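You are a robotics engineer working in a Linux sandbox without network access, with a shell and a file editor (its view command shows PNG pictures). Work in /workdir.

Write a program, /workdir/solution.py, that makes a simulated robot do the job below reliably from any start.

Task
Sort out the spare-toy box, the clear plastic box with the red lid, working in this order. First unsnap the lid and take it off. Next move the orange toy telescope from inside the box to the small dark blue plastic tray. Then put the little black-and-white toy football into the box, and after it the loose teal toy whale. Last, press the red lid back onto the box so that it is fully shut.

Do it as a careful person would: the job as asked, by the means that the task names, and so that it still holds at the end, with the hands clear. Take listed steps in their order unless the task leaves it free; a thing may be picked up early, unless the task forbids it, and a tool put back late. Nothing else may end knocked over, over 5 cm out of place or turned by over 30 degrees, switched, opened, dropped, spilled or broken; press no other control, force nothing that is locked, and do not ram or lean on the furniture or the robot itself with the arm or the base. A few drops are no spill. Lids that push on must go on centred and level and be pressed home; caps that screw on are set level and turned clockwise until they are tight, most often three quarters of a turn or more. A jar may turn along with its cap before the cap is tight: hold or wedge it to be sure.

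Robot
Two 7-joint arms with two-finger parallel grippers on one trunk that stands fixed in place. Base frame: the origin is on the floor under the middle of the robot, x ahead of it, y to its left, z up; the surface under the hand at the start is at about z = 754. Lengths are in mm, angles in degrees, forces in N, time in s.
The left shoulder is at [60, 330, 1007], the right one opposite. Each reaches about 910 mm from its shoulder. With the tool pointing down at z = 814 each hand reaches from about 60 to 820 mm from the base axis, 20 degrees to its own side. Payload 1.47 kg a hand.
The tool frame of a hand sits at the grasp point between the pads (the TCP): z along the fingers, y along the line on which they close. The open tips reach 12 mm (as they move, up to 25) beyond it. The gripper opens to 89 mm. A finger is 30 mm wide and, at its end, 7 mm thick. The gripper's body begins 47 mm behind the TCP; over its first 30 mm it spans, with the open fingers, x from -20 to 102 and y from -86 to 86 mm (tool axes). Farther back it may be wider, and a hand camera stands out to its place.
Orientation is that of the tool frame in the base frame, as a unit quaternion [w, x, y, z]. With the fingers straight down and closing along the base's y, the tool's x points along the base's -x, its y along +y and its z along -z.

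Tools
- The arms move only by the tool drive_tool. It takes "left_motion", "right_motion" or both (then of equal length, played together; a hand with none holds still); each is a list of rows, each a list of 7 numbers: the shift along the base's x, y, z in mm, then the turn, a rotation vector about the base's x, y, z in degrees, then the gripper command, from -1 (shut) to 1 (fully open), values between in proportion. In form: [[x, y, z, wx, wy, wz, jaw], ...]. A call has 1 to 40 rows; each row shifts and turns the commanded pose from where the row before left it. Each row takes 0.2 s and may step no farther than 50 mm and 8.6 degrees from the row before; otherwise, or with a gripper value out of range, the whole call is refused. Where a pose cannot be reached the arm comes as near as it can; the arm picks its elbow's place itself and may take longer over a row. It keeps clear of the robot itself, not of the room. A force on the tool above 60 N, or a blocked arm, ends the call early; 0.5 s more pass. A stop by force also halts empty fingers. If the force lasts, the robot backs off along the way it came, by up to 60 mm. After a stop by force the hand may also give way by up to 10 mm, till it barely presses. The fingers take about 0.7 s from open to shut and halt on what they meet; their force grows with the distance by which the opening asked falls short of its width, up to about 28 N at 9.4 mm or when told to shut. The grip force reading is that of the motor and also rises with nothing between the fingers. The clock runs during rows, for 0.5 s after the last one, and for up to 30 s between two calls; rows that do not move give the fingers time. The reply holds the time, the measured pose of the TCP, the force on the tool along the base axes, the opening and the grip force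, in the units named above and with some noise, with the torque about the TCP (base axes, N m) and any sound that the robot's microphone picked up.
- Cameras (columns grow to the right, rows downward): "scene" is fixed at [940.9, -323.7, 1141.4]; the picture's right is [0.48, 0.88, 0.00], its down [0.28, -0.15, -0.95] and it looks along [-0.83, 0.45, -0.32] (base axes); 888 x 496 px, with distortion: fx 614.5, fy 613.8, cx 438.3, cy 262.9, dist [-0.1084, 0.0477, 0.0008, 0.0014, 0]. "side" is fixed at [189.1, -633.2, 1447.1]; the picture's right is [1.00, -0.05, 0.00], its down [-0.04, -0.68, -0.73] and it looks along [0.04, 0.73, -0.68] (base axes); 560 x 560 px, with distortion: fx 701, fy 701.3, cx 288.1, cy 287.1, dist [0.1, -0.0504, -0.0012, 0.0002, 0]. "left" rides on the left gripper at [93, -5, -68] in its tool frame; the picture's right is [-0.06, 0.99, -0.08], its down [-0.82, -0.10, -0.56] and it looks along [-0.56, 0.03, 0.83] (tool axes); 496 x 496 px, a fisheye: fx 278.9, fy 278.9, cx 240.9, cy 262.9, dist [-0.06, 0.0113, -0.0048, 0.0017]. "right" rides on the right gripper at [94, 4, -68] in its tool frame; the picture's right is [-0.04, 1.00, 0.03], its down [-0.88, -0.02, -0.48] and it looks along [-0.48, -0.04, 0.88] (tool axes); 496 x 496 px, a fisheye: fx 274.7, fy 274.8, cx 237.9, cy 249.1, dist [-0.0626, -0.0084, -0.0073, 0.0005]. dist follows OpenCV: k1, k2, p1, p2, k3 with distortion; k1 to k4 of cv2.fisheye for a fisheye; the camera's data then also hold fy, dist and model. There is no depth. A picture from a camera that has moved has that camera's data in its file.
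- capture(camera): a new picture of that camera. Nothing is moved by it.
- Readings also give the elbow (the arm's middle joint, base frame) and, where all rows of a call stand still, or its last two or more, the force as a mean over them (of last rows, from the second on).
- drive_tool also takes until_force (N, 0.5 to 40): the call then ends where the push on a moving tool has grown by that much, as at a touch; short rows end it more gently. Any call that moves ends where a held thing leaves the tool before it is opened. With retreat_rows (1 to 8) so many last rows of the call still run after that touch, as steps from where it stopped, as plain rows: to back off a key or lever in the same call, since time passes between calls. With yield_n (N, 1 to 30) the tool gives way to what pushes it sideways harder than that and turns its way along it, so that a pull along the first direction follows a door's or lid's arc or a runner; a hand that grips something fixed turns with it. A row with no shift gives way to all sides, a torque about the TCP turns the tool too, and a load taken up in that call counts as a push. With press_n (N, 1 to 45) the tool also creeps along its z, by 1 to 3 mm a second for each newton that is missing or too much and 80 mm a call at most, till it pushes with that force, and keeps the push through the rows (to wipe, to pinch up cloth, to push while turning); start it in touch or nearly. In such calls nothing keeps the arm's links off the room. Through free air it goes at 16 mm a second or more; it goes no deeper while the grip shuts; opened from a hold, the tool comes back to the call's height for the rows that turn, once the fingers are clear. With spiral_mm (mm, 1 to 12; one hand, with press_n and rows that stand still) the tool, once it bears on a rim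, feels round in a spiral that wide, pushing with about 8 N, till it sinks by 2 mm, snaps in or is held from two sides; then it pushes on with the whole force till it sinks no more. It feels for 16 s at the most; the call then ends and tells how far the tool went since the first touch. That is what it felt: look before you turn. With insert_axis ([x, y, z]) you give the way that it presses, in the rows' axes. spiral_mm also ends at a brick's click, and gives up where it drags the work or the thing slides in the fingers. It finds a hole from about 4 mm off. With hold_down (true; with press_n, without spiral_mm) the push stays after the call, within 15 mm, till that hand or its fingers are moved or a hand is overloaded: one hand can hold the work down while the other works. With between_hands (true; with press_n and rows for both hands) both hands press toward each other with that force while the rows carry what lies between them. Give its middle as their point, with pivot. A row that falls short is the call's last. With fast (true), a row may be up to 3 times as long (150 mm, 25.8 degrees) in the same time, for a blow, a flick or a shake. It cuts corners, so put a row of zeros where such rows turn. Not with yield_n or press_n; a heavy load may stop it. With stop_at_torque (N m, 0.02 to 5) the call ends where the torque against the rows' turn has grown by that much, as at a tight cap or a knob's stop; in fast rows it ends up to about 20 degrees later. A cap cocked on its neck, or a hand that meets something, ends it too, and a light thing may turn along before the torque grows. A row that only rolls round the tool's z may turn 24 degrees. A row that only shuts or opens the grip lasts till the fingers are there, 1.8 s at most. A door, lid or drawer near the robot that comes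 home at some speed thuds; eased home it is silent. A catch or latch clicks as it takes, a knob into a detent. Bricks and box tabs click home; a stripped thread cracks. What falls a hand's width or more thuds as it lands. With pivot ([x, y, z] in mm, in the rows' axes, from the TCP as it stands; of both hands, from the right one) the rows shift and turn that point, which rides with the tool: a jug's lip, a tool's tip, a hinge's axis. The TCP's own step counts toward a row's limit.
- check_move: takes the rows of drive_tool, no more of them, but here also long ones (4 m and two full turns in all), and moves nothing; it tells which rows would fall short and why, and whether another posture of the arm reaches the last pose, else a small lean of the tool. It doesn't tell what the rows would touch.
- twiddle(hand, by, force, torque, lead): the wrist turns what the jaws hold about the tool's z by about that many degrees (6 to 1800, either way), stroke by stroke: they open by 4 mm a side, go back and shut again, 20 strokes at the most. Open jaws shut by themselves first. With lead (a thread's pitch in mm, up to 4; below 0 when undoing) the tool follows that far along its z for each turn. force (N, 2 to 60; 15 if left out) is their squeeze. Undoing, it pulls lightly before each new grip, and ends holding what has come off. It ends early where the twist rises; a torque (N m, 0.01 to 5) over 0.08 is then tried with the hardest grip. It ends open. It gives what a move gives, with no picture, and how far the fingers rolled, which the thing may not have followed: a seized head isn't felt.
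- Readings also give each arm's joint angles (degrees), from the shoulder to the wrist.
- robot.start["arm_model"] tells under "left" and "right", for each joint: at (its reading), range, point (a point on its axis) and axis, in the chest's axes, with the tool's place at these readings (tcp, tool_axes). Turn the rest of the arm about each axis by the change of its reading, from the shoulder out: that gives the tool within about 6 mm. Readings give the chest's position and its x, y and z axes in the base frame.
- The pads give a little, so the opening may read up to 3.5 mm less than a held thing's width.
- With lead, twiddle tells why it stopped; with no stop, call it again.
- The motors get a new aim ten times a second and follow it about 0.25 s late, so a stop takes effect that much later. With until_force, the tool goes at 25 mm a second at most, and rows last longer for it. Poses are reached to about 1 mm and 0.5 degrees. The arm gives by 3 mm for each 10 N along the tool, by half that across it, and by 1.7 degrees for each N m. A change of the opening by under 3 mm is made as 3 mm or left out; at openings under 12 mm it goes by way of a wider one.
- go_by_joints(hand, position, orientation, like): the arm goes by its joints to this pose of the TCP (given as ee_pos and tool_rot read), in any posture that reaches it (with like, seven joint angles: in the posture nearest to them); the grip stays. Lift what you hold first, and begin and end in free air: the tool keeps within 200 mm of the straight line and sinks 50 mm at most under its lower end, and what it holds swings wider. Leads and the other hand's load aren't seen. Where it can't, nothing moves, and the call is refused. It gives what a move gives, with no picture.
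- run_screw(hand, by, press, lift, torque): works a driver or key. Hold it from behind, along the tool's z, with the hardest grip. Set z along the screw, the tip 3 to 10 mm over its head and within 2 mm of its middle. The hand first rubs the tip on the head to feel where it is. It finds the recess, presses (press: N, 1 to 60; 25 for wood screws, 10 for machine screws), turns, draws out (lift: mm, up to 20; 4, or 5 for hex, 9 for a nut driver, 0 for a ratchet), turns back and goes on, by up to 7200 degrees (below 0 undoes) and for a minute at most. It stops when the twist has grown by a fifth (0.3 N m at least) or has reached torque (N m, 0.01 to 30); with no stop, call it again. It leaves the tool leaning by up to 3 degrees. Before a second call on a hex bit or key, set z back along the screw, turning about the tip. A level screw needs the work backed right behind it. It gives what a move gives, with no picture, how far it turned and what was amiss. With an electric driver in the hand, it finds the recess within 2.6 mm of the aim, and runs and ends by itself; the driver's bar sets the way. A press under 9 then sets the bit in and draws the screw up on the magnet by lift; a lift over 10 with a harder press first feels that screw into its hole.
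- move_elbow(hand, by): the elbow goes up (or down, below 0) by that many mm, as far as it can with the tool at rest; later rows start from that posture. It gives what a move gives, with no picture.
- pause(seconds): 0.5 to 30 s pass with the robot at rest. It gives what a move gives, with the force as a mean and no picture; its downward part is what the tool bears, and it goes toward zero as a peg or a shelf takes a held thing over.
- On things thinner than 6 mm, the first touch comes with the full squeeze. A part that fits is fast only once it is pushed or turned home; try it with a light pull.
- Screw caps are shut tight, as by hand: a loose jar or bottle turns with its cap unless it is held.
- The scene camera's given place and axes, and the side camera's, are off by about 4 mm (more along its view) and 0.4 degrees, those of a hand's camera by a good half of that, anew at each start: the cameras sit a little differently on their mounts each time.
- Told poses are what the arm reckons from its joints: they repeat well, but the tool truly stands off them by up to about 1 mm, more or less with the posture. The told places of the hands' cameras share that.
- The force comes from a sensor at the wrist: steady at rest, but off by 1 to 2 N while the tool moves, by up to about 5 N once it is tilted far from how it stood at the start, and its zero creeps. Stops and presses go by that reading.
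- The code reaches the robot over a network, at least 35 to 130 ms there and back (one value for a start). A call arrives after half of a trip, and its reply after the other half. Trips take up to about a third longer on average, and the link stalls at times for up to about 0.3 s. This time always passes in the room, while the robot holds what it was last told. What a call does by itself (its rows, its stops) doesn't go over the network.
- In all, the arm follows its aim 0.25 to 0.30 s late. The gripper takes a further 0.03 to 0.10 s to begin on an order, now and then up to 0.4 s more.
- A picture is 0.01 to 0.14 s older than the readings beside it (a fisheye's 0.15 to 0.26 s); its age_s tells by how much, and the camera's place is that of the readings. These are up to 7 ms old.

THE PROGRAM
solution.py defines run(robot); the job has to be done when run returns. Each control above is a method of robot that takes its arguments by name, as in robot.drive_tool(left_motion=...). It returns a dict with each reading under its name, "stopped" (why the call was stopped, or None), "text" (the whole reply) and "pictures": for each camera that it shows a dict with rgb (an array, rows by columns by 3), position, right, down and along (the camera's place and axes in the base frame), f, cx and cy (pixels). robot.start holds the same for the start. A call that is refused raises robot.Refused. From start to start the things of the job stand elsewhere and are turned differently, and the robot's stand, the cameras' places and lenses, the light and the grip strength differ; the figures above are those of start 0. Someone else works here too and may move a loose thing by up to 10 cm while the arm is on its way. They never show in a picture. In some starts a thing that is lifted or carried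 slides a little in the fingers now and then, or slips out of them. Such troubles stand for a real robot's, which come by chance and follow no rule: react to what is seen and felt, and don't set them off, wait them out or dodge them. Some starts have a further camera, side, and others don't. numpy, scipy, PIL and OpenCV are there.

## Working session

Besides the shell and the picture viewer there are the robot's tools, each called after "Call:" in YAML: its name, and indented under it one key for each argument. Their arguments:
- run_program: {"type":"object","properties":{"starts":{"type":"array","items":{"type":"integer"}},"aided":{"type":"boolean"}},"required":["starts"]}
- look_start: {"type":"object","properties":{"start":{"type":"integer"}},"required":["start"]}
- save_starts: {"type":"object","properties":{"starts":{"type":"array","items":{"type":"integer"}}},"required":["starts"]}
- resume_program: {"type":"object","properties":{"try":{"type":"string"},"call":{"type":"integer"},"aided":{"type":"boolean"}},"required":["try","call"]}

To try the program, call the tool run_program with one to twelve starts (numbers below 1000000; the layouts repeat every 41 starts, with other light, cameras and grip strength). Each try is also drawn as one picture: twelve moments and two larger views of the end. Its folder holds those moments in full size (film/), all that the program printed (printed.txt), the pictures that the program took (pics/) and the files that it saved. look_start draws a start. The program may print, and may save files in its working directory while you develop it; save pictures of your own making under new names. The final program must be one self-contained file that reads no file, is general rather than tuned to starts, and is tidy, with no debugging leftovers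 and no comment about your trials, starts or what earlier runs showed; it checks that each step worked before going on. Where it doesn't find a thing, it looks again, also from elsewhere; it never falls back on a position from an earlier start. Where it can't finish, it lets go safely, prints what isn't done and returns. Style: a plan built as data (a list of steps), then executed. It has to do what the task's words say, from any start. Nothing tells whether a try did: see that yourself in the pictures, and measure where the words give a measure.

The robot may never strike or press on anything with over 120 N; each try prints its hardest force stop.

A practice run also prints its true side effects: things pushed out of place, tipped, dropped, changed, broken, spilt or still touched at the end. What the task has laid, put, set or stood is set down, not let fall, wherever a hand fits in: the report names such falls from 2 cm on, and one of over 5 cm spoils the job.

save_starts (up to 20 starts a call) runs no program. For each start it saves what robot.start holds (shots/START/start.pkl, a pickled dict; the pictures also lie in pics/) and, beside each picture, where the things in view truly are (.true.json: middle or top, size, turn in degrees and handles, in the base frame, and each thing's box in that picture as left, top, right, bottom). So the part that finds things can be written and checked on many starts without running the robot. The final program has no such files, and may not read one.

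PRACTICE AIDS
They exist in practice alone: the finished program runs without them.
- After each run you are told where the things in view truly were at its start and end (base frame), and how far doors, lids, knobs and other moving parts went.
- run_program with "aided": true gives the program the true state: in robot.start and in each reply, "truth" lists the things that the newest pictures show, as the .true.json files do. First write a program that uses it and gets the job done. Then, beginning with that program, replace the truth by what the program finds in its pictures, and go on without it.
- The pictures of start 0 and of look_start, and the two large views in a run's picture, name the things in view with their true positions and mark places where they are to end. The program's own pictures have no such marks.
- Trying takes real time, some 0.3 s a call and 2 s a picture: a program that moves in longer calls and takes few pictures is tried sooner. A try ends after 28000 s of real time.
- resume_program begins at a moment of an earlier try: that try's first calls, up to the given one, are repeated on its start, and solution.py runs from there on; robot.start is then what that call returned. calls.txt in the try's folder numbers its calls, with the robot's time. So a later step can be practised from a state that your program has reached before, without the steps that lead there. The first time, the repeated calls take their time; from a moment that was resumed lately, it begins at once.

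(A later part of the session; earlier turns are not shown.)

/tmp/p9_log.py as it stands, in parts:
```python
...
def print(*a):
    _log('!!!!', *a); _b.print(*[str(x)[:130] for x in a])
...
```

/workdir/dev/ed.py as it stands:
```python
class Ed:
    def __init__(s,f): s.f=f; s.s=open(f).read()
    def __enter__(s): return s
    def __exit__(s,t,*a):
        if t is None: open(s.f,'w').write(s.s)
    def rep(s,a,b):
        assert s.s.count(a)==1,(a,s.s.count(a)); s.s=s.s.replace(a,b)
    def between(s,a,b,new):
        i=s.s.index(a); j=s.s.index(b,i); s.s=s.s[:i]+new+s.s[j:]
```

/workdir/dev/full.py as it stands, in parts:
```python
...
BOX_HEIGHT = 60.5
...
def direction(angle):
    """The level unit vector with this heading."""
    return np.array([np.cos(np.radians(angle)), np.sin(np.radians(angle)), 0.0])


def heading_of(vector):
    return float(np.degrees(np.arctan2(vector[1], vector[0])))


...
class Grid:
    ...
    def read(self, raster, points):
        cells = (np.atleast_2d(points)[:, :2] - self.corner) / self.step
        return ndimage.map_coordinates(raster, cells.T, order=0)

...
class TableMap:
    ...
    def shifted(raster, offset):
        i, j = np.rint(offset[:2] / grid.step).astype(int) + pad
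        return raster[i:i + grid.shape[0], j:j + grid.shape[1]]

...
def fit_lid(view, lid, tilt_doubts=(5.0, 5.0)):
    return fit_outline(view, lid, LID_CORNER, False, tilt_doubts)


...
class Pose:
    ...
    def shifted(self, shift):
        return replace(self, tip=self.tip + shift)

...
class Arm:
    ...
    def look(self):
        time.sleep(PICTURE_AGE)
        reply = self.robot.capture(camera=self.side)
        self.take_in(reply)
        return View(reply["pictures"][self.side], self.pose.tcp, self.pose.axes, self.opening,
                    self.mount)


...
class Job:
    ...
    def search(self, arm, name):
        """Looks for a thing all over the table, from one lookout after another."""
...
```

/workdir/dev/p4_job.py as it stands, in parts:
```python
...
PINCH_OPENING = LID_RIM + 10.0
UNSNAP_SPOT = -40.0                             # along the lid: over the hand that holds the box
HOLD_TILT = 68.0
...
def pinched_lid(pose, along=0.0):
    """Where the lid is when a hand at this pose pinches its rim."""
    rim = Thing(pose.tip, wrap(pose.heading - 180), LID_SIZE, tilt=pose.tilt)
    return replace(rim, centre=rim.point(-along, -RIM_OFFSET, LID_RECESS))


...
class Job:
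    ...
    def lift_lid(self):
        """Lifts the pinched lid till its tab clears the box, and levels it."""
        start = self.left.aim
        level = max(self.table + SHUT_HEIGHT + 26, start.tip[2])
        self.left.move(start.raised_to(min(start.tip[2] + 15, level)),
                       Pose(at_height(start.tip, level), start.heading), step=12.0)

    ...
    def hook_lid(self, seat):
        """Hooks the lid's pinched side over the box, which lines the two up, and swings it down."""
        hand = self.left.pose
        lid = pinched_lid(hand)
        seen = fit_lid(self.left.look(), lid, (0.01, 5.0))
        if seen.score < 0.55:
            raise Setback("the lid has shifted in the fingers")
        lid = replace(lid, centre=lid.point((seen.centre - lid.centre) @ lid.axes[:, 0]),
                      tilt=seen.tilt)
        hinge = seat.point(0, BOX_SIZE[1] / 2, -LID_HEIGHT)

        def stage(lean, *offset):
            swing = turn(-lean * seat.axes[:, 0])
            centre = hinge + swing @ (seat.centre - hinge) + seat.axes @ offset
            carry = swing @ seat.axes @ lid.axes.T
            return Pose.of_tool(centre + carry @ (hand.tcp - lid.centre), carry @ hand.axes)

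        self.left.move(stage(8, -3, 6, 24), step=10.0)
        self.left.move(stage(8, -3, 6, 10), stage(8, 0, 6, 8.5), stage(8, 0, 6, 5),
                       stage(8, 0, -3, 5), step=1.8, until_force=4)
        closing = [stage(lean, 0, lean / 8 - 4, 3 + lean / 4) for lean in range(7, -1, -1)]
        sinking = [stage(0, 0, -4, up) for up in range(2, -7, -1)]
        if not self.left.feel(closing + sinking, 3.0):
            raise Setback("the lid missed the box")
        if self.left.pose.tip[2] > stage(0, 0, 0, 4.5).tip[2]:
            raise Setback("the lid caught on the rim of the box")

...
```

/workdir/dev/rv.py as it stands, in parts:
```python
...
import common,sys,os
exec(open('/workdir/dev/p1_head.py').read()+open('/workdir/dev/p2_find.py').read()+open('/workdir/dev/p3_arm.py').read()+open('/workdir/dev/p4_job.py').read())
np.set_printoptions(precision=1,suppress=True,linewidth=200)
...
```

```bash
cd /workdir/runs && grep -c "out of reach" 029*/log.txt; for s in 79 51 48; do echo "== $s"; grep -B26 -A14 "caught on" 029_start$s/log.txt | sed 's/ q \[[^]]*\]//' | cut -c1-170; done
```

```text
029_start48/log.txt:0
029_start50/log.txt:0
029_start51/log.txt:0
029_start66/log.txt:0
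029_start73/log.txt:0
029_start74/log.txt:0
029_start76/log.txt:0
029_start79/log.txt:0
== 79
103 LOOK #23 left
      spot lid [400.3 151.3 768.6] h-25.2 tilt[1.4 2.8] s1.00 ERR [-0.7 -0.7] -0.2
104 190.3 travel<pinch L [419.7 189.4 832.5] h155 F [-0.2  0.6  0.7] w21.9 
105 192.6 travel<pinch L [419.6 189.  788.7] h155 F [0.  0.8 1. ] w21.9 
106 LOOK #24 left
      fit lid [400.3 151.3 769.9] h-25.1 tilt[1.2 3.1] s0.98 ERR [-0.7 -0.7] -0.1 moved [-0.   0.   1.3]
107 193.9 pinch<put_on_lid L [419.6 191.1 775.9] h155 F [-0.2  0.7  0.4] w21.9 
108 196.5 pinch<put_on_lid L [419.1 190.7 764.6] h155 F [-0.6  0.2  0.9] w21.9 TOUCH
109 197.2 pinch<put_on_lid L [419.4 190.8 764.4] h155 F [-0.3  0.7  2.4] w21.9 
110 198.2 pinch<put_on_lid L [418.7 190.9 764.5] h155 F [-1.   0.8  3.2] w12.1 
      TRUTH spare toy box [383.  51. 777.] 161.0 0 [747.0, 807.0]
      TRUTH toy football [347.  42. 759.] -32.0 153 [748.0, 770.0]
      TRUTH toy whale [409.  35. 758.] 175.0 0 [751.0, 766.0]
      TRUTH lid [400. 152. 835.] 155.0 1 [825.0, 845.0]
111 201.1 lift_lid<put_on_lid L [417.9 191.2 840.8] h155 F [-0.4  0.7  0.5] w12.1 
      TRUTH lid [378.  55. 832.] 167.0 2 [822.0, 843.0]
112 202.3 put_on_lid<shut_box L [387.5  96.4 838.5] h167 F [-0.2  0.3  0.2] w12.1 
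113 LOOK #25 left
      fit lid [378.   54.  841.8] h-13.3 tilt[0.2 1.1] s0.92 ERR [-0.  0.] -0.3 moved [-0.  -0.7 -0.7]
      TRUTH lid [378.  63. 836.] 167.0 6 [821.0, 850.0]
114 203.6 hook_lid<put_on_lid L [387.2 104.6 835.9] h167 F [0.1 0.7 0.3] w12.1 
      TRUTH spare toy box [382.  48. 777.] 164.0 0 [747.0, 807.0]
      TRUTH lid [379.  53. 817.] 167.0 6 [803.0, 831.0]
115 207.8 hook_lid<put_on_lid L [387.8  94.8 817.1] h167 F [-0.3  0.6  0.6] w12.1 
      TRUTH lid [379.  51. 815.] 167.0 3 [803.0, 827.0]
116 209.5 hook_lid<put_on_lid L [388.1  93.3 818. ] h167 F [-0.6  0.7  2.7] w12.1 TOUCH
!!!! press the lid back onto the box: the lid caught on the rim of the box
      TRUTH lid [378.  53. 833.] 167.0 3 [821.0, 846.0]
117 210.6 lift_lid<set_lid_aside L [387.3  94.4 840.1] h167 F [-0.3  0.4  0. ] w12.1 
      TRUTH lid [409. 187. 833.] 167.0 3 [821.0, 845.0]
118 212.5 set_lid_aside<let_go L [418.6 228.6 840.1] h167 F [0.3 0.3 0.4] w12.1 
      TRUTH lid [410. 187. 765.] 167.0 3 [753.0, 777.0]
119 217.2 set_lid_aside<let_go L [418.8 228.4 771.9] h167 F [0.3 0.4 0.5] w12.1 TOUCH
      TRUTH lid [410. 188. 760.] 167.0 3 [747.0, 774.0]
120 218.2 release<set_lid_aside L [418.8 228.3 772. ] h167 F [0.4 0.3 0.8] w23.1 
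121 219.5 release<set_lid_aside L [418.4 228.3 832.6] h167 F [0.  0.5 0.3] w23.1 
122 220.7 travel<locate L [359.3 197.  854.2] h167 F [0.1 0.8 0.5] w23.1 
123 LOOK #26 left
      spot lid [409.7 188.2 768.7] h-12.8 tilt[0.5 3.1] s1.00 ERR [-0.3  0.2] 0.2
124 222.7 travel<locate L [330.4  65.  888.6] h167 F [-0.1  0.5  0.4] w23.1 
125 LOOK #27 left
== 51
84 178.9 travel<locate L [391.7 304.5 862.7] h-176 F [-0.1 -0.1  0.1] w23.1 
85 LOOK #18 left
      spot lid [441.1 307.2 782.2] h3.7 tilt[0.  3.1] s1.00 ERR [ 1.1 -0.8] -0.3
86 180.8 travel<pinch L [440.1 350.5 843.2] h-176 F [-0.4 -0.4 -0.5] w23.1 
87 183.2 travel<pinch L [439.6 349.7 802.7] h-176 F [0.2 0.1 0.3] w23.1 
88 LOOK #19 left
      fit lid [440.6 307.2 783. ] h3.9 tilt[-0.2  3.1] s0.97 ERR [ 0.6 -0.8] -0.1 moved [-0.5  0.   0.7]
89 184.6 pinch<put_on_lid L [437.9 351.9 789.7] h-176 F [ 0.  -0.4 -0.3] w23.1 
90 187.4 pinch<put_on_lid L [437.5 350.2 775.9] h-176 F [ 0.4 -0.5  0.2] w23.1 TOUCH
91 188.2 pinch<put_on_lid L [437.6 350.3 775.7] h-176 F [ 0.  -0.3  2. ] w23.1 
92 189.2 pinch<put_on_lid L [437.8 350.  775.9] h-176 F [ 0.6 -0.6  2.4] w12.0 
      TRUTH lid [440. 307. 845.] -176.0 2 [835.0, 856.0]
93 191.5 lift_lid<put_on_lid L [436.9 350.4 852.3] h-176 F [ 0.1 -0.2 -0.7] w12.0 
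      TRUTH lid [453. 174. 843.] -177.0 2 [833.0, 853.0]
94 193.8 put_on_lid<shut_box L [450.3 216.8 849.5] h-177 F [ 0.2 -0.6 -0.8] w12.0 
95 LOOK #20 left
      fit lid [452.7 173.1 853.9] h2.5 tilt[-0.3  0.4] s0.94 ERR [-0.3 -0.9] -0.5 moved [-0.1 -1.1  0.2]
      TRUTH lid [449. 182. 847.] -176.0 6 [833.0, 861.0]
96 195.2 hook_lid<put_on_lid L [446.4 225.1 847.7] h-176 F [-0.1 -0.3 -0.2] w12.0 
      TRUTH spare toy box [453. 169. 788.] -174.0 0 [757.0, 819.0]
      TRUTH toy football [421. 166. 770.] -49.0 14 [759.0, 780.0]
      TRUTH lid [452. 173. 827.] -176.0 6 [814.0, 841.0]
97 199.4 hook_lid<put_on_lid L [450.  216.2 828. ] h-176 F [0.2 0.3 2.8] w12.0 
      TRUTH toy football [410. 164. 769.] -83.0 85 [757.0, 782.0]
      TRUTH lid [452. 170. 825.] -177.0 4 [813.0, 838.0]
98 201.2 hook_lid<put_on_lid L [449.9 213.9 828.3] h-176 F [0.6 0.  2.4] w12.0 TOUCH
!!!! press the lid back onto the box: the lid caught on the rim of the box
      TRUTH lid [452. 172. 845.] -177.0 1 [835.0, 854.0]
99 202.5 lift_lid<set_lid_aside L [449.9 215.3 850.7] h-177 F [ 0.3 -0.2 -0.6] w12.0 
      TRUTH lid [445. 308. 844.] -177.0 1 [835.0, 854.0]
100 205.3 set_lid_aside<let_go L [442.2 351.4 850.5] h-177 F [ 0.3 -0.2 -0.5] w12.0 
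      TRUTH lid [444. 307. 775.] -177.0 1 [766.0, 785.0]
101 210.1 set_lid_aside<let_go L [441.5 351.  781.4] h-177 F [ 0.  -0.4  0.1] w12.0 TOUCH
      TRUTH lid [443. 308. 771.] -177.0 3 [757.0, 784.0]
102 211.2 release<set_lid_aside L [441.6 351.  781.5] h-177 F [ 0.2 -0.3  0. ] w23.1 
103 212.6 release<set_lid_aside L [441.7 350.8 842.9] h-177 F [ 0.  -0.4 -0.1] w23.1 
104 213.6 travel<locate L [394.1 304.7 864.4] h-176 F [0.6 0.  0. ] w23.1 
105 LOOK #21 left
      spot lid [444.2 307.5 782.3] h3.2 tilt[0.1 3. ] s1.00 ERR [ 1.2 -0.5] 0.2
106 216.5 travel<locate L [403.2 171.3 901.1] h-176 F [ 0.2 -0.2  0. ] w23.1 
107 LOOK #22 left
== 48
84 LOOK #17 left
      spot box [421.1  25.6 808.6] h-20.4 tilt[-0. -0.] s0.99 ERR [-0.9 -0.4] 0.6
85 179.1 travel<locate L [415.6 172.2 849.4] h160 F [0.1 0.  0.1] w23.0 
86 LOOK #18 left
      spot lid [462.7 154.4 769.9] h-20.3 tilt[1.1 2.9] s1.00 ERR [-0.3 -0.6] -0.3
87 181.7 travel<pinch L [478.9 193.8 834.7] h160 F [ 0.2  0.  -0.1] w23.0 
88 184.9 travel<pinch L [478.5 194.1 789.7] h160 F [0.  0.1 0. ] w23.0 
89 LOOK #19 left
      fit lid [462.3 154.2 770.6] h-20.1 tilt[0.8 3. ] s1.00 ERR [-0.7 -0.8] -0.1 moved [-0.4 -0.2  0.7]
90 186.5 pinch<put_on_lid L [478.3 195.3 776.9] h160 F [ 0.   0.1 -0.3] w23.0 
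91 188.9 pinch<put_on_lid L [478.  195.  765.8] h160 F [ 0.  -0.1  0.6] w23.0 TOUCH
92 189.8 pinch<put_on_lid L [478.4 195.1 765.7] h160 F [0.1 0.1 2. ] w23.0 
93 190.9 pinch<put_on_lid L [477.8 194.8 766. ] h160 F [0.7 0.1 2.2] w12.2 
      TRUTH lid [463. 155. 837.] 160.0 2 [827.0, 848.0]
94 193.2 lift_lid<put_on_lid L [477.3 195.2 843.3] h160 F [-0.1 -0.2 -0.1] w12.2 
      TRUTH lid [421.  26. 836.] 160.0 2 [825.0, 846.0]
95 194.7 put_on_lid<shut_box L [435.2  65.7 841.6] h160 F [ 0.3  0.2 -0.6] w12.2 
96 LOOK #20 left
      fit lid [419.4  25.  843. ] h-20.3 tilt[-0.   0.6] s0.91 ERR [-1.6 -1. ] -0.3 moved [-0.9 -0.7 -2.8]
      TRUTH lid [422.  33. 838.] 160.0 6 [824.0, 852.0]
97 196.2 hook_lid<put_on_lid L [436.   73.8 837.9] h160 F [-0.2 -0.9 -0.3] w12.2 
      TRUTH lid [422.  25. 819.] 160.0 6 [805.0, 833.0]
98 200.5 hook_lid<put_on_lid L [436.1  65.  819.6] h160 F [ 0.   0.2 -0.3] w12.2 
      TRUTH toy football [400.  28. 761.] -18.0 46 [748.0, 774.0]
      TRUTH lid [422.  23. 815.] 160.0 1 [805.0, 824.0]
99 202.7 hook_lid<put_on_lid L [435.8  62.9 818.8] h160 F [ 0.3  0.1 -0.5] w12.2 TOUCH
!!!! press the lid back onto the box: the lid caught on the rim of the box
      TRUTH lid [421.  24. 836.] 160.0 2 [825.0, 847.0]
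100 203.9 lift_lid<set_lid_aside L [434.8  63.5 841.9] h160 F [ 0.2  0.  -0.1] w12.2 
      TRUTH lid [464. 110. 765.] 156.0 2 [753.0, 777.0]
101 205.8 set_lid_aside<let_go L [482.5 192.7 842.2] h159 F [ 0.1 -0.1  0.1] w0.0 stopped in row 6 (left hand): the held thing left the tool; the commanded pose is now th
!!!! press the lid back onto the box: the left arm was stopped in row 6 (left hand): the held thing left the tool; the commanded pose is now the measured one
      TRUTH lid [464. 110. 762.] 156.0 3 [748.0, 775.0]
102 207.1 travel<locate L [420.5 170.8 925.8] h159 F [0.2 0.1 0. ] w22.1 
103 LOOK #21 left
      spot lid [463.9 108.5 768.9] h-23.7 tilt[1.  3.5] s1.00 ERR [-0.1 -1.5] 0.3
104 209.1 travel<locate L [417.9 128.3 849.1] h156 F [0.3 0.1 0.2] w22.1 
105 LOOK #22 left
      spot lid [463.9 109.1 770. ] h-23.6 tilt[1.2 3.1] s1.00 ERR [-0.1 -0.9] 0.4
106 211.2 travel<locate L [374.7  43.2 888.7] h159 F [ 0.2  0.  -0.1] w22.1 
107 LOOK #23 left
```

```bash
cd /workdir/dev && cat > hk.py <<'E'
import re,glob,sys,numpy as np
for a in sys.argv[1:]:
  for f in sorted(glob.glob(f'/workdir/runs/{a}*/log.txt')):
    L=open(f).read().split('\n')
    for i,l in enumerate(L):
        if 'hook_lid<' in l and 'fit lid' in L[i-1]:
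            m=re.search(r'h(\S+) tilt\[(.*?)\] (s\S+) (?:ERR (.*?) )?moved (.*)',L[i-1]); h=np.radians(float(m[1])); t=np.array(m[2].split(),float)
            H=[x for x in L[i:i+12] if 'hook_lid<' in x]; z=[float(re.search(r'L \[(.*?)\]',x)[1].split()[2]) for x in H]
            w=re.search(r' w(\S+)',l)[1]
            print(f.split('/')[-2],'w',w,m[3],'pitch %.1f'%(t@(-np.sin(h),np.cos(h))),'err',m[4],'mv',m[5],'z',np.round(np.array(z[1:])-z[0],1),['T' if 'TOUCH' in x else '-' for x in H[1:]],[re.search(r'F (\[.*?\])',x)[1] for x in H[1:]],'CAUGHT' if any('caught' in x for x in L[i:i+12]) else '')
E
python3 hk.py 022 029
```

```text
(no output)
```

```bash
cd /workdir/dev && cat > hk.py <<'E'
import re,glob,sys,numpy as np
for a in sys.argv[1:]:
  for f in sorted(glob.glob(f'/workdir/runs/{a}*/log.txt')):
    A=open(f).read().split('\n')
    for i,l in enumerate(A):
        if 'put_on_lid<shut_box' in l and 'fit lid' in ' '.join(A[i+1:i+4]) and 'stopped' not in l:
            B=A[i:i+22]; fl=[x for x in B if 'fit lid' in x][0]
            m=re.search(r'h(\S+) tilt\[(.*?)\] (s\S+) (?:ERR (.*?) )?moved (.*)',fl); h=np.radians(float(m[1])); t=np.array(m[2].split(),float)
            H=[k for k,x in enumerate(B) if 'hook_lid<' in x]
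            if not H: continue
            B=B[:H[-1]+2]; H=[B[k] for k in H]
            Z=lambda x: float(re.search(r'\[(.*?)\]',x)[1].split()[2])
            z0=Z(l); tl=[x for x in A[:i] if 'TRUTH lid' in x][-1]
            P=[x for x in A[:i] if 'pinch<put' in x][-1]
            tb=[x for x in A[:i] if 'TRUTH spare' in x][-1]; tz=float(re.findall(r'\[(.*?),',tb.split(']',1)[1])[0])
            print(f.split('/')[-2][2:].replace('_start','/'),m[3],'pitch %.1f'%(t@(-np.sin(h),np.cos(h))),'pinchz %.1f'%(Z(P)-tz),'hang %.1f'%(z0-Z(tl)),'z0 %.1f'%(z0-tz),'mv',m[5],'z',[round(Z(x)-z0,1) for x in H],''.join('T' if 'TOUCH' in x else '-' for x in H[1:]),[re.search(r'F \[(.*?)\]',x)[1].split()[2] for x in H[1:]],'lid',[(round(Z(x)-tz),x.split(']')[1].split()[1]) for x in B if 'TRUTH lid' in x][1:],'CAUGHT' if 'caught' in B[-1] else '')
E
python3 hk.py 018 019 022 025 029
```

```text
8/1 s0.93 pitch 0.1 pinchz 18.5 hang 4.2 z0 91.2 mv [-0.4 -1.4  2.5] z [-3.3, -21.9, -25.5] -T ['-0.1', '0.5'] lid [(71, '8'), (61, '0')] 
8/10 s0.94 pitch 0.5 pinchz 18.1 hang 3.7 z0 91.7 mv [-0.5 -0.6  1.5] z [-2.6, -21.4, -26.3] -T ['-0.2', '0.7'] lid [(72, '8'), (61, '0')] 
8/20 s0.86 pitch 0.2 pinchz 18.0 hang 4.2 z0 92.2 mv [-0.3 -1.1  2.2] z [-2.5, -22.5, -26.8] -T ['-0.5', '0.2'] lid [(71, '8'), (61, '0')] 
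8/21 s0.91 pitch -0.2 pinchz 17.6 hang 4.1 z0 92.1 mv [ 0.7 -0.9  1.7] z [-2.1, -22.0, -27.4] -T ['-0.1', '0.5'] lid [(72, '8'), (60, '0')] 
8/5 s0.94 pitch 0.6 pinchz 18.1 hang 4.8 z0 92.8 mv [-0.3 -1.1  2.8] z [-3.6, -22.0, -26.8] -T ['0.3', '0.6'] lid [(72, '9'), (61, '1')] 
8/9 s0.92 pitch -0.1 pinchz 18.0 hang 4.5 z0 92.5 mv [ 1.1 -1.1  2. ] z [-3.1, -21.7, -27.2] -T ['-0.2', '0.4'] lid [(72, '8'), (61, '1')] 
9/0 s0.91 pitch 0.2 pinchz 18.4 hang 5.4 z0 92.4 mv [-1.1 -0.7  0.6] z [-2.7, -21.4, -22.7] -T ['-0.1', '0.6'] lid [(72, '7'), (67, '3'), (61, '0')] 
9/11 s0.94 pitch 0.2 pinchz 18.4 hang 3.8 z0 91.8 mv [-0.9 -1.4  2.7] z [-1.9, -22.1, -26.2] -T ['0.', '1.'] lid [(72, '9'), (61, '1')] 
9/14 s0.95 pitch 0.0 pinchz 18.7 hang 5.7 z0 92.7 mv [ 0.4 -0.9 -0.2] z [-2.4]  [] lid [] 
9/14 s0.92 pitch 0.1 pinchz 18.9 hang 5.2 z0 92.2 mv [ 0.1 -0.9  0.2] z [-1.8, -21.6, -25.9] -T ['-0.4', '0.2'] lid [(70, '7'), (60, '0')] 
9/16 s0.93 pitch -0.5 pinchz 17.4 hang 3.1 z0 92.1 mv [-1.2 -1.3  3.6] z [-2.7, -21.4, -27.5] -T ['-0.5', '1.5'] lid [(73, '9'), (61, '1')] 
9/2 s0.91 pitch -0.0 pinchz 18.1 hang 3.8 z0 92.8 mv [ 0.9 -1.4  2.5] z [-2.3, -22.7, -27.2] -T ['-0.6', '0.4'] lid [(72, '9'), (61, '1')] 
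9/24 s0.95 pitch 0.5 pinchz 17.5 hang 4.5 z0 92.5 mv [ 0.8 -1.   2.9] z [-2.7, -22.9, -28.0] -T ['-0.6', '0.2'] lid [(71, '8'), (60, '0')] 
9/28 s0.93 pitch 0.4 pinchz 18.2 hang 5.3 z0 92.3 mv [-0.2 -1.4 -1.3] z [-2.3, -22.4, -26.0] -T ['-0.1', '0.6'] lid [(71, '7'), (61, '1')] 
9/3 s0.95 pitch 0.6 pinchz 17.9 hang 5.1 z0 92.1 mv [ 0.5 -1.4  1.2] z [-2.6, -22.1, -27.1] -T ['-0.8', '0.3'] lid [(71, '8'), (60, '0')] 
9/7 s0.94 pitch 0.5 pinchz 18.3 hang 6.7 z0 91.7 mv [-0.2  0.4 -1.6] z [-1.7, -21.3, -23.1] -T ['-0.3', '1.'] lid [(70, '6'), (62, '2')] 
2/15 s0.95 pitch 0.4 pinchz 18.2 hang 4.6 z0 92.6 mv [-0.4 -0.5  1. ] z [-3.2, -21.7, -27.1] -T ['0.', '1.1'] lid [(72, '8'), (61, '0')] 
2/17 s0.93 pitch 0.6 pinchz 18.1 hang 4.4 z0 92.4 mv [ 0.  -1.3  0.7] z [-2.6, -22.7, -23.6] -T ['-0.2', '1.'] lid [(68, '5'), (62, '2'), (61, '0')] 
2/18 s0.95 pitch 0.2 pinchz 18.6 hang 5.0 z0 92.0 mv [ 1.1 -0.4 -1.3] z [-2.5, -21.2, -26.1] -T ['0.3', '1.'] lid [(71, '8'), (60, '0')] 
2/19 s0.94 pitch 0.1 pinchz 17.8 hang 4.5 z0 92.5 mv [-1.  -0.8  0.8] z [-3.4, -22.3, -27.6] -T ['0.1', '0.3'] lid [(72, '8'), (61, '0')] 
2/22 s0.92 pitch 0.5 pinchz 18.5 hang 4.9 z0 92.9 mv [-0.  -0.9  1.5] z [-3.8, -22.3, -27.0] -T ['0.2', '0.8'] lid [(72, '8'), (61, '0')] 
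2/25 s0.86 pitch 0.0 pinchz 18.3 hang 4.6 z0 92.6 mv [-0.4 -0.   1.7] z [-3.1, -21.8, -26.6] -T ['0.8', '2.2'] lid [(72, '8'), (61, '1')] 
2/26 s0.94 pitch 0.5 pinchz 18.1 hang 4.8 z0 92.8 mv [ 0.2 -1.   1.4] z [-3.6, -22.2, -27.6] -T ['-0.1', '0.8'] lid [(72, '8'), (60, '0')] 
2/29 s0.91 pitch 0.1 pinchz 18.4 hang 4.4 z0 92.4 mv [-0.9 -1.5  0.8] z [-2.0, -22.5, -26.7] -T ['-0.1', '0.4'] lid [(71, '8'), (61, '0')] 
2/4 s0.92 pitch 0.2 pinchz 17.6 hang 3.5 z0 91.5 mv [ 0.4 -1.5  3. ] z [-2.5, -22.3, -25.9] -T ['-0.4', '0.5'] lid [(72, '9'), (62, '1')] 
2/52 s0.93 pitch 0.0 pinchz 18.1 hang 4.6 z0 92.6 mv [ 0.7 -1.2  0.5] z [-2.9, -22.2, -22.9] -T ['-0.2', '0.1'] lid [(72, '9'), (67, '4'), (61, '0')] 
2/8 s0.91 pitch 0.4 pinchz 17.2 hang 3.0 z0 91.0 mv [ 0.5 -1.1  3.5] z [-2.4, -21.5, -24.2] -T ['-0.2', '0.'] lid [(73, '11'), (64, '3'), (60, '0')] Traceback (most recent call last):
  File "/workdir/dev/hk.py", line 15, in <module>
    tb=[x for x in A[:i] if 'TRUTH spare' in x][-1]; tz=float(re.findall(r'\[(.*?),',tb.split(']',1)[1])[0])
       ~~~~~~~~~~~~~~~~~~~~~~~~~~~~~~~~~~~~~~~~^^^^
IndexError: list index out of range
```

```bash
cd /workdir/dev && python3 hk.py 029; cat x4.py; cat x5.py; cat mkres.py; cat res.py | head -60
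```

```text
9/48 s0.91 pitch 0.6 pinchz 18.0 hang 5.6 z0 93.6 mv [-0.9 -0.7 -2.8] z [-3.7, -22.0, -22.8] -T ['-0.3', '-0.5'] lid [(71, '6'), (67, '1')] CAUGHT
9/48 s0.89 pitch 0.8 pinchz 18.0 hang 6.4 z0 92.4 mv [-0.3 -0.4 -3. ] z [-2.7, -21.2, -23.7] -T ['-0.2', '0.4'] lid [(71, '5'), (62, '2'), (61, '0')] 
9/50 s0.95 pitch 0.8 pinchz 16.1 hang 4.7 z0 90.7 mv [-0.8 -1.2  0.3] z [-3.1, -21.8, -26.7] -T ['-0.5', '0.8'] lid [(70, '6'), (60, '0')] 
9/51 s0.94 pitch 0.4 pinchz 18.9 hang 6.5 z0 92.5 mv [-0.1 -1.1  0.2] z [-1.8, -21.5, -21.2] -T ['2.8', '2.4'] lid [(70, '6'), (68, '4')] CAUGHT
9/51 s0.93 pitch 1.0 pinchz 18.8 hang 8.2 z0 93.2 mv [-0.5 -0.7 -0.7] z [-2.8, -23.2, -24.2] -T ['-0.4', '-0.1'] lid [(68, '5'), (63, '1')] 
9/66 s0.92 pitch 0.8 pinchz 18.2 hang 5.8 z0 91.8 mv [-0.6  0.3 -0.3] z [-2.3, -20.9, -26.0] -T ['-0.2', '0.6'] lid [(71, '6'), (61, '0')] 
9/73 s0.96 pitch 0.8 pinchz 17.8 hang 5.2 z0 92.2 mv [ 1.2 -1.   0.3] z [-2.9, -22.0, -26.3] -T ['-0.7', '0.3'] lid [(71, '8'), (61, '0')] 
9/74 s0.88 pitch 0.3 pinchz 18.1 hang 6.0 z0 92.0 mv [-0.2  0.4 -2.3] z [-2.0, -22.2, -23.8] -T ['-0.2', '0.4'] lid [(69, '6'), (63, '2'), (61, '0')] 
9/76 s0.94 pitch 0.9 pinchz 18.2 hang 5.3 z0 92.3 mv [-0.1 -0.6 -0.8] z [-3.1, -21.9, -24.6] -T ['-0.2', '1.6'] lid [(71, '7'), (62, '1')] 
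9/79 s0.92 pitch 1.1 pinchz 17.5 hang 6.5 z0 91.5 mv [-0.  -0.7 -0.7] z [-2.6, -21.4, -20.5] -T ['0.6', '2.7'] lid [(70, '6'), (68, '3')] CAUGHT
9/79 s0.91 pitch 0.7 pinchz 17.8 hang 6.0 z0 92.0 mv [ 0.2  0.2 -2.1] z [-2.1, -22.0, -24.6] -T ['0.7', '0.7'] lid [(69, '5'), (62, '2'), (60, '0')] 
def run(robot):
    J=restore(robot); L=J.left; J.lid_shut=False
    for along,ac,tilt in [(0,a,t) for a in (-3,-2,1,-1.5,-2.5,3,-4,0) for t in (4,7)]+[(0,-2,0),(0,-3,0),(0,4,0),(0,-2.5,5),(0,1,5)]:
        t=_T['lid']; h=wrap(t['yaw'],180)
        lid=Thing(at_height(t['c'],J.table+22.5),h,LID_SIZE,tilt=3.3*direction(h+90))
        g=Pose(lid.point(along,RIM_OFFSET+ac,-4),h+180,lid.tilt-tilt*direction(h))
        L.move(g.shifted(9*UP),opening=22); L.touch_down(g.tip[2]-2,force=2.,beyond=10); z=L.pose.tip[2]-g.tip[2]
        L.move(L.aim.shifted(-.7*UP)); w=L.set_jaws(0); F=L.reading('contact_force'); o=f'RES {along} {ac} {tilt} z{z:.1f} w{w} F{F} tilt {_T["lid"]["tilt"]}'
        a=L.aim
        if w>9:
            L.drive(L.path([Pose(a.tip+15*UP,a.heading)],8)); t=_T['lid']; o+=f' up w{L.opening} {np.array(t["foot_top_z"])-L.pose.tip[2]-along*.0576} {t["tilt"]}'
            L.drive(L.path([a.shifted(1*UP)],8))
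        _log(o); L.set_jaws(22); L.drive(L.path([a.shifted(15*UP)],15))
def run(robot):
    J=restore(robot); L=J.left; J.lid_shut=False; J.box_home=J.box_held_at=J.things['box']
    J.locate_lid()
    J.perform(PLAN[-1]); J.perform(FINISH)
# usage: mkres.py script.py RUNDIR:VIEW ...   -> solution.py with embedded states, keyed by order
import sys,pickle,base64,zlib,subprocess,re,numpy as np
from common import load
st=[]
for a in sys.argv[2:]:
    r,i=a.split(':'); D=pickle.load(open(f'../runs/{r}/views.pkl','rb')); m=D['views'][int(i)]; print(a,'resume at call',m['n'])
    st.append(dict(m=m,map=D['map'],key=a))
open('res.py','w').write('''
import base64,zlib
_ST=_pk.loads(zlib.decompress(base64.b64decode(%r)))
def restore(robot):
    e=min(_ST,key=lambda e:np.linalg.norm(e['m']['tcp']-robot.start[e['m']['side']+'_ee_pos'])); m=e['m']
    if 'arm_model' not in robot.start: robot.start['arm_model']={'left':{'point':[[60,330,0]]},'right':{'point':[[60,-330,0]]}}
    J=Job(robot); _J[:]=[J]; J.table=m['table']; J.things={k:Thing(**v) for k,v in m['things'].items()}; _T.update(m['truth'])
    J.arms[m['side']].mount[:]=m['mount']; J.key=e['key']
    J.map=TableMap.__new__(TableMap); J.map.grid=Grid(*WORKSPACE,2.)
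    for k,v in e['map'].items(): setattr(J.map,k,np.unpackbits(v)[:np.prod(J.map.grid.shape)].reshape(J.map.grid.shape)>0)
    J.calibrate=lambda *a:J.table
    return J
def tr(*N):
    for n in N or ('box','lid'):
        t=_T[_NAMES[n]]; _log('      T',n,t['c'],t['yaw'],t.get('tilt'),t.get('foot_top_z'))
'''%base64.b64encode(zlib.compress(pickle.dumps(st)))+open(sys.argv[1]).read())
subprocess.run(['./mk','res.py'])

import base64,zlib
_ST=_pk.loads(zlib.decompress(base64.b64decode(b'eJztnX+MHFUdwGeZtlsQ2BIJ4UfSaUjUErGWHgQqtbP21BKbViltQbDcbe+2bPF6e9zttXcV3AlKrzVbETqECoqoQFD8EU0MCURvNIpoQBojfyhRJmioAQKL2LDAuuvMvPn1Zt78eDPfxKrfTwi3Nzvzme/7znfebG/nzVMW3HXZdQXBZLt6i7q8VdhNfoyrG25qiXtrdbV1xlh9pNKoriE/hsZ2jaqtBVO7RqvGj7HqzobaEhsjE2rrrPHp3ROzK4ZG6pPVFbunxxq7KpOTlVm1derQZHWkPj7VmJweaaiH1dZCa021VRwfJascVjcIt6mDhR3qnLpZXb6hsEG8Ta2d1lo42pidqJqbnLTzMvXgAfKu2CqsUTdt2vSJvoH1vw1CQ91xcPDsAZOXp8v3fNVg9Zby008ZPHCorBpvtxZUZqpTau3UWsncWe0Md1cbxP1q7ZyDg1ccGpz6/sv9V+UH9t304jvaM/NTf/vib+4ZWSk/aP++cenw5471X52f+8u1K09ZNyzPkPed3+fn//TK0+/0X5u3dlfYq64vX2IG8NTTrYW769PjDcbOF91m7Xrlt39yZODYR4/Pv7VH//K7f/aGfMeRr9zxz+dulZ8dfuKh8Rt/Pv+7fdt/te7NX8+/8fs7Hxd++CzZxcJGZcdYVa2d0lo0NVIZq0wamaqdReeqdm44U4OLjz2y8dHjw3Nldb+xluGZnG7UrAN/2tREZbK6rFGfXbajPmMtWjBe2W0c68A7rUUj1fHGZFXdri5fX56ZsGpofXlAsF8cuMZ6UTVLZZ+91mjZfnObYr/YpNhribMVM1+jmvV7a0Fj11jDKIrWKTvr9cZQoz4xtI845obtTQ9eYW9aGGEdVJLXs611JmbIjoUB8vOaA1ZFTLdOM1vTqI5Vp0bqRp0Zra1dHlxY+7C137rdMG2708K5oySAmmyt8CmnTZc4K1ws2Ct8ZH35avJubd0GoTZIGnLAydQye7WPJTRDqNvN2E6ydHTObsZiK2LzRCIt8H43Ts36hEo34Hq3AQeoBlR0e/lVmhu3tpW8Th/b9WSDA05sp5qxmAdxR2VszI6PXmYneM/99u5Xu/E9ScV3kbM8+MJK8FA4wc4BObA4ZYLv32M3YjX5+aTTiJPNgPfWKmNOjfgW2OHvW2Lv7Xw3fCeNJHy3WYNOXCu88LWdQmT4c52U4S/ZZ4d/PvmpOeGLZp9NArde2iHPDtt72Opm6mEq5GrZXn6Ns4I/46O6E/IHnJAd4cG/pwx5eJbsQtlKfj5sn5nTrUWN2q7xG6asHsiJ3+1z2NYUPZ+x36Xybx858uZM+cyPn/ePiy+4svzO2i+MrKh8iVwjirVqZdTYr7peu/CxtdtfPKds91/+ZJBW7jf6zSnzWqeul9skLXa3xY7usLHvyxe974+HT/+lvPrGa8/85Et/kMlmgkIO0wL3FG5FK8wyPfT2uBlMeeL57ZrVky8jaavdbZyw3/2WeZBqR9aXRwaGhq2It62aL1sR1+6pfbC2anDxKw9988Vrey/JVvdfuzd2b0xIwAu9UyIm4oXv3dbbvGlf+eiWtfd+57qlZSvi++fciLe9fvV9j//0XDNi99SwTxYv4v3vObO5pvZq3ogXUz1RTNCzh1e/fWtrT/lg7bnNWzZfWn7bDPp7btCO1Qw62B15QX+m9oMLn88ftGhfiePi3aLf8tjxbTPlvVfd++nVhYHyEw89eOSFNQfteEk4F1z6ox//4pb3ayScI/7r8XAgcrL7dnLkN00fvu/Pjy6Ujy+/YfzQ1HnzdOQn09fWmPjXPHx489fPqJf1u0cGXrjTLuujc1T8lnh4qxd/8JLrxT9/5R7jv9dyZt7ohsTdlQnyKWhHhdXxbHymTnqe6Yv8n09vZn0+XfdMPWp3CIIgC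IIgyP8oS+FU/TacqgtlKvT79qvcLTVUOnlltlTs5VN1nReCaHwg76zNoepr9ouOZH6477dlJ1A+rEAcJ6FrGjO0tGhurFCqPgmOOzRL1aVVt7vx8avM5vhUx7yXJI/pEPu2S/Q2f6PvJ3VojqEn9SNIfQAKUQYPY60lqVzJKsVYSU+jaiaqdHGu756pccjJYbntTEBKq+okqkppVclHsphWZZ1esYjJDpvEnjtFYTkYa8dnLL2qY2Ujpp3pVX2NHKNIWTO9qmevG+XiULlKOFVUZBlVrOAym0KVlr5EGbyl+VVSHpVRH5KbteF8JgLp/mUIVb//tfzt89DTd1eJKOm7qyR6uWoBQRAEQRAEQRAEQRAEQRAEQRAE+S+jB+iC+9Kqr8CpNBlMpcN9w9eG+1quw3EXQQLdHF9nB+hBfUlrcGJ+s6rB5V2Hy3sb7hvtjiB8A0jVzXd7g58e4Jf2As+NQfEoXHfzxKLluq2EQoe7WcK8xQToPOzA5b2b924XD7OwoA5hztt5/Chw1aDBVYMOdxZiYXFw4hYWkAq4xwJSdeDKvQunAr4UQqkUoLQfswoLRCVY9+43AUw941Ruw5yDxuErdWA6GfPm+26Oru9flEr4fI4O2f+PJLOocqj8vabZ8SlSVlPPf/DNjm9N5qC6/hNF8Z82r/OqOv6rleK/DCq8Set4l5j2zYLvMtjmLvuOd4mh7yZWuK89HbcHtm9QtmPs+SNMr5LcMLzLYJf/1umuu3PnJuemTyXzqkRKJftUXAex57aDvvW6y39Hd89tk6Mq+VR8yXIDcdLujvbhTpYbiKMS/SquZClOIJrgL6weXbCp0JwNdCdZXrScn9t0ZwP3dvymT8V1HradDdwxH7JfJXGoOs7W7tApya/iOQ27ztbu2IWSX8WVLHdrgQrEy9yx2M39uNVAFZavuenrVHe2dlTmUELZLY1iL30jO05GnBqlB/CIvfQJ64VUTc2nEnpC+vPH3JBSrfGbjEt/ZFi3Bxf0VhKVLjBZS44jA9bfGZU4lUSOI4MOo+G6pYoYfVWyjiNL1WZ0HF36JKQpKkJEZ8P8hKiL/cjxi6Jm/j9CJTMWNiNHN4l6VN7brCohfzBkqwpWDsO7t1ThKmnHDCwrWDmUGKoOaxdtbwRuWGXlkFXvHdbx6Fh5ZVdDwWo4qxq6rCR2rEjZ1SBaDWdVA/PTDvkYyT6EonclCWK9H1aV+hGHsEii9a39mvNCYRyQHgmUmfei73OFHYzzWhPCTbe7N52tsvYu+1Yu+VVCSBV5CEtkudeOrhsI2bXU9auWkBYwD2Ep+I/zrhuIvWvddxSdyyrzhDYdgr9Gu25r3V17qrZv7yFkkhRKVQqoZFpVjCisJkkKpSq6r9wk+FVijKoTUBUCKq9U2naDI1XdgMpOjre+SKua7GKw8hA4gnZyfLt2wiLpk9gdlrWVFlDZv3lrlShVkd25SyRuWmXn3du36HvTYBlTVSJreCozDXbetVALY8fKkwAU2VXp3pZ6qIWxKhK6728Iitts6jg1k1XBvq3ni7UTWi9e1aRVbV+s1IbFZJVEqxRfDHRNh5cECVwIqFipFeVEFX3ZdNaVwqpSaElcWG+5KsbgbjG0JIyn0kpOXolfC62nBTem8VqoCMP2MlLvemi9BFXJp6JDpVWRVy0PkaWSvSJzKSaqCiyVdQiD16jkx4803bRTEYRVhVKCycu7T2WFyv8IGclR6YFQ+VXuIWwHFvI/S8Wt91Cvwq1yq4FqkJR8noRxq4FqUORHslSqfnApt8o7oRX/0ib/U2d8KioKOcXDMkK45U5FUUrzZJEgbrlTUYhZVG6505vmKnd6UzlPudObljKo2IVlJotbFVFYQhYVq8cSrD/+cCOxVWIGlZt3nV4e+UTaaAoRqiyUimCqwF8m88G8WmWjANY+0tNoMKpMlwU2CU/x4UGEUwmAqiZY2s0ihVJJYHXl/PUCgiLUiWNVA9STAqP+fpCBAlQnI1g1qgGpMn0KYiPDHcISXN6BuxkNRlUIfljLAdg1x6oGqFNHhjuEEtypUzohr1/Z/lnDBrZvgFKdsNcvKFXyn0pSI8KpCnAqAe4IGoUFppLhVCU4VRFOVYBTBb52z8VJYCYEQRAEQRAEQUCxZg1dVJ1pVFnTO1uzA974roIg4OR/CIIgCIIg/4fIcFP2Me6zyoh311bu4OiBKblUoeEyGpwqe2zs8aN6FlXU6Mqsk/+x4Q0tdsxnlsn/otHSq5JHMKYOLdVgSAVOla6dqYc4A6qSc8Yz8Dqh75A4VAkp41PFpoxXFZMyblV0yjKoolImZ1GxU5ZRxUpZVhUjZdlVoZTlUTEG6OTAn7JmPpU/ZblVXsoAVE7KQFQkZTKIykqZBKRijkLPShvwOap/hVMhC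IIgCIIgCIIgCIIgCIIgCIIgCIIgCIIgCIIgCIL8B5mHU0lwKrg7SHtwd5D24Oap78LNl96BmgPXVDWhVG24Ke8BZ3HX4W5N1sFmS+9rUJMrmyqwwlLAJlfug93zbqlkGBPghME8U84l4JsOB0IFVFju9H0wKqDCasMNptDhBlNYKphqsMaewBxCDW7kiWKpJDgVSL2ToTUgRQozpMmEnjsoF84IKYBycAdb5Ve5j4qW4FT5y8EdAJa/HADHkumuKnc5eKrc5aC5qtzloHgqGU6Vtxw8U+5y8KlylgM15F3KpaJGm+YrB92vylcOlClXOQSeRp/n3FFoVY5yCA3xbWZW6UGVlNUUfo5C5nJgDNTOqgqbspYDa16CjOWgMVTZyoE9Pr6ZRRWqhMzlEPFEjSxdadSQ/QwqJUIlc5siZ6jgLwctSsV97sQ8XKLJqdKjVRKfKe7ZKpzlEBMU77kTY+Ish/iHcHCVgxKr4imHpAlUwILiKYfEZ5+kLwctSZW6HFI8+qeZUqUnq1KWQ5rnEaUsh1TPl0qnSmNKd+6km98nVTkoqVRpyiHtpEPNZJWWUiUlmlI/Yym5HPS0qsRy4HhclgwWVOK5k96UVA5cz2RrxqoUHpUUZ+KbEyv23OEKKrYceGfXkqNVGqcquhy4n+YWfe7ovKrocuA2RZZDhkcGRpUDvynq3Mk0ZZvMVClZVMxyyDb5G7MctEwqVjlknZFOCqv0jKpwOWSe2y5cDtmfaBkqh8ymUDnkeMxmsByU7KpAV5prmkO6HLQ8Kqoc8k2YWAALijp38k696CsHPafKVw45Tb5yyP+IWhksKLccAGbhdMpBya+yywFkPk8JojwJIlhQpBx0GJUMN10p4KzIBbg5g4Um2GOdhaICpkIQBEEQBEEQBBJr8r+TJypTjaHq6A1VnP8PQRAEQRAEocD5/1KD8//lV2UIDef/M1HgVDj/n4XEocL5/zLATpmcRYXz/2UAUIXz//GD8/9xgvP/IQiCIAiCIAiCIAiCIAiCIAiCIAiCIAiCIAiCIAiCIAiCIAiCIAiCIAiCIAiCIAiCIAiCIAiCIAiCIAiCIAiCIAiCICcaHXP+v+m7zrUfit4SP1udVVunr1y1amiqUZlsXDTwoVWXqNOVFf8GtowdKQ==')))
def restore(robot):
    e=min(_ST,key=lambda e:np.linalg.norm(e['m']['tcp']-robot.start[e['m']['side']+'_ee_pos'])); m=e['m']
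    if 'arm_model' not in robot.start: robot.start['arm_model']={'left':{'point':[[60,330,0]]},'right':{'point':[[60,-330,0]]}}
    J=Job(robot); _J[:]=[J]; J.table=m['table']; J.things={k:Thing(**v) for k,v in m['things'].items()}; _T.update(m['truth'])
    J.arms[m['side']].mount[:]=m['mount']; J.key=e['key']
    J.map=TableMap.__new__(TableMap); J.map.grid=Grid(*WORKSPACE,2.)
    for k,v in e['map'].items(): setattr(J.map,k,np.unpackbits(v)[:np.prod(J.map.grid.shape)].reshape(J.map.grid.shape)>0)
    J.calibrate=lambda *a:J.table
    return J
def tr(*N):
    for n in N or ('box','lid'):
        t=_T[_NAMES[n]]; _log('      T',n,t['c'],t['yaw'],t.get('tilt'),t.get('foot_top_z'))
def run(robot):
    J=restore(robot); L=J.left; J.lid_shut=False; J.box_home=J.box_held_at=J.things['box']
    J.locate_lid()
    J.perform(PLAN[-1]); J.perform(FINISH)
```

```bash
cd /workdir/dev && grep -B12 "^103 LOOK" ../runs/029_start79/log.txt | sed 's/ q \[[^]]*\]//' | cut -c1-150; python3 - <<'E'
from ed import Ed
with Ed('p4_job.py') as e:
    e.rep('''        """Lifts the pinched lid till its tab clears the box, and levels it."""
        start = self.left.aim
''','''        """Lifts the pinched lid past the box's flared rim till its tab is clear, and levels it."""
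        start = self.left.aim
        if start.tip[2] < self.table + BOX_HEIGHT - 15:
            away = heading_of(self.things["lid"].centre - self.things["box"].centre)
            start = start.shifted(10 * direction(away))
''')
    e.rep('''        lid = pinched_lid(hand)
        seen = fit_lid(self.left.look(), lid, (0.01, 5.0))''','''        lid = pinched_lid(replace(hand, tilt=hand.tilt + LID_DROOP * direction(seat.heading)))
        seen = fit_lid(self.left.look(), lid, (0.01, 5.0))''')
    e.rep('''UNSNAP_SPOT =''','''LID_DROOP = 2.0                                 # by this angle its free side hangs from the pinch
UNSNAP_SPOT =''')
E
awk 'length>100' p4_job.py; ./mk
```

```text
95 180.7 put_on_lid<shut_box L [413.7 221.  841. ] h168 F [-0.1  0.4  0.5] w0.0 stopped in row 1 (left hand): the held thing left the tool; the comman
!!!! press the lid back onto the box: the left arm was stopped in row 1 (left hand): the held thing left the tool; the commanded pose is now the measu
96 182.6 travel<locate L [355.6 189.6 924.9] h168 F [-0.1  0.7  0.5] w21.9 
97 LOOK #20 left
      spot lid [400.7 151.4 768.4] h-25.1 tilt[1.  3.1] s1.00 ERR [-0.3 -0.6] -0.1
98 184.3 travel<locate L [355.8 173.1 848.8] h155 F [-0.2  0.5  0.7] w21.9 
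99 LOOK #21 left
      spot lid [400.7 151.3 769.2] h-25.1 tilt[1.3 2.8] s1.00 ERR [-0.3 -0.7] -0.1
100 186.3 travel<locate L [330.1  65.8 887. ] h168 F [0.2 0.2 0.5] w21.9 
101 LOOK #22 left
      spot box [378.8  54.1 807.8] h-12.8 tilt[-0. -0.] s1.00 ERR [-0.2 -0.9] 0.2
102 188.6 travel<locate L [356.1 172.3 850.5] h155 F [0.  0.2 0.9] w21.9 
103 LOOK #23 left
1403 full.py
```

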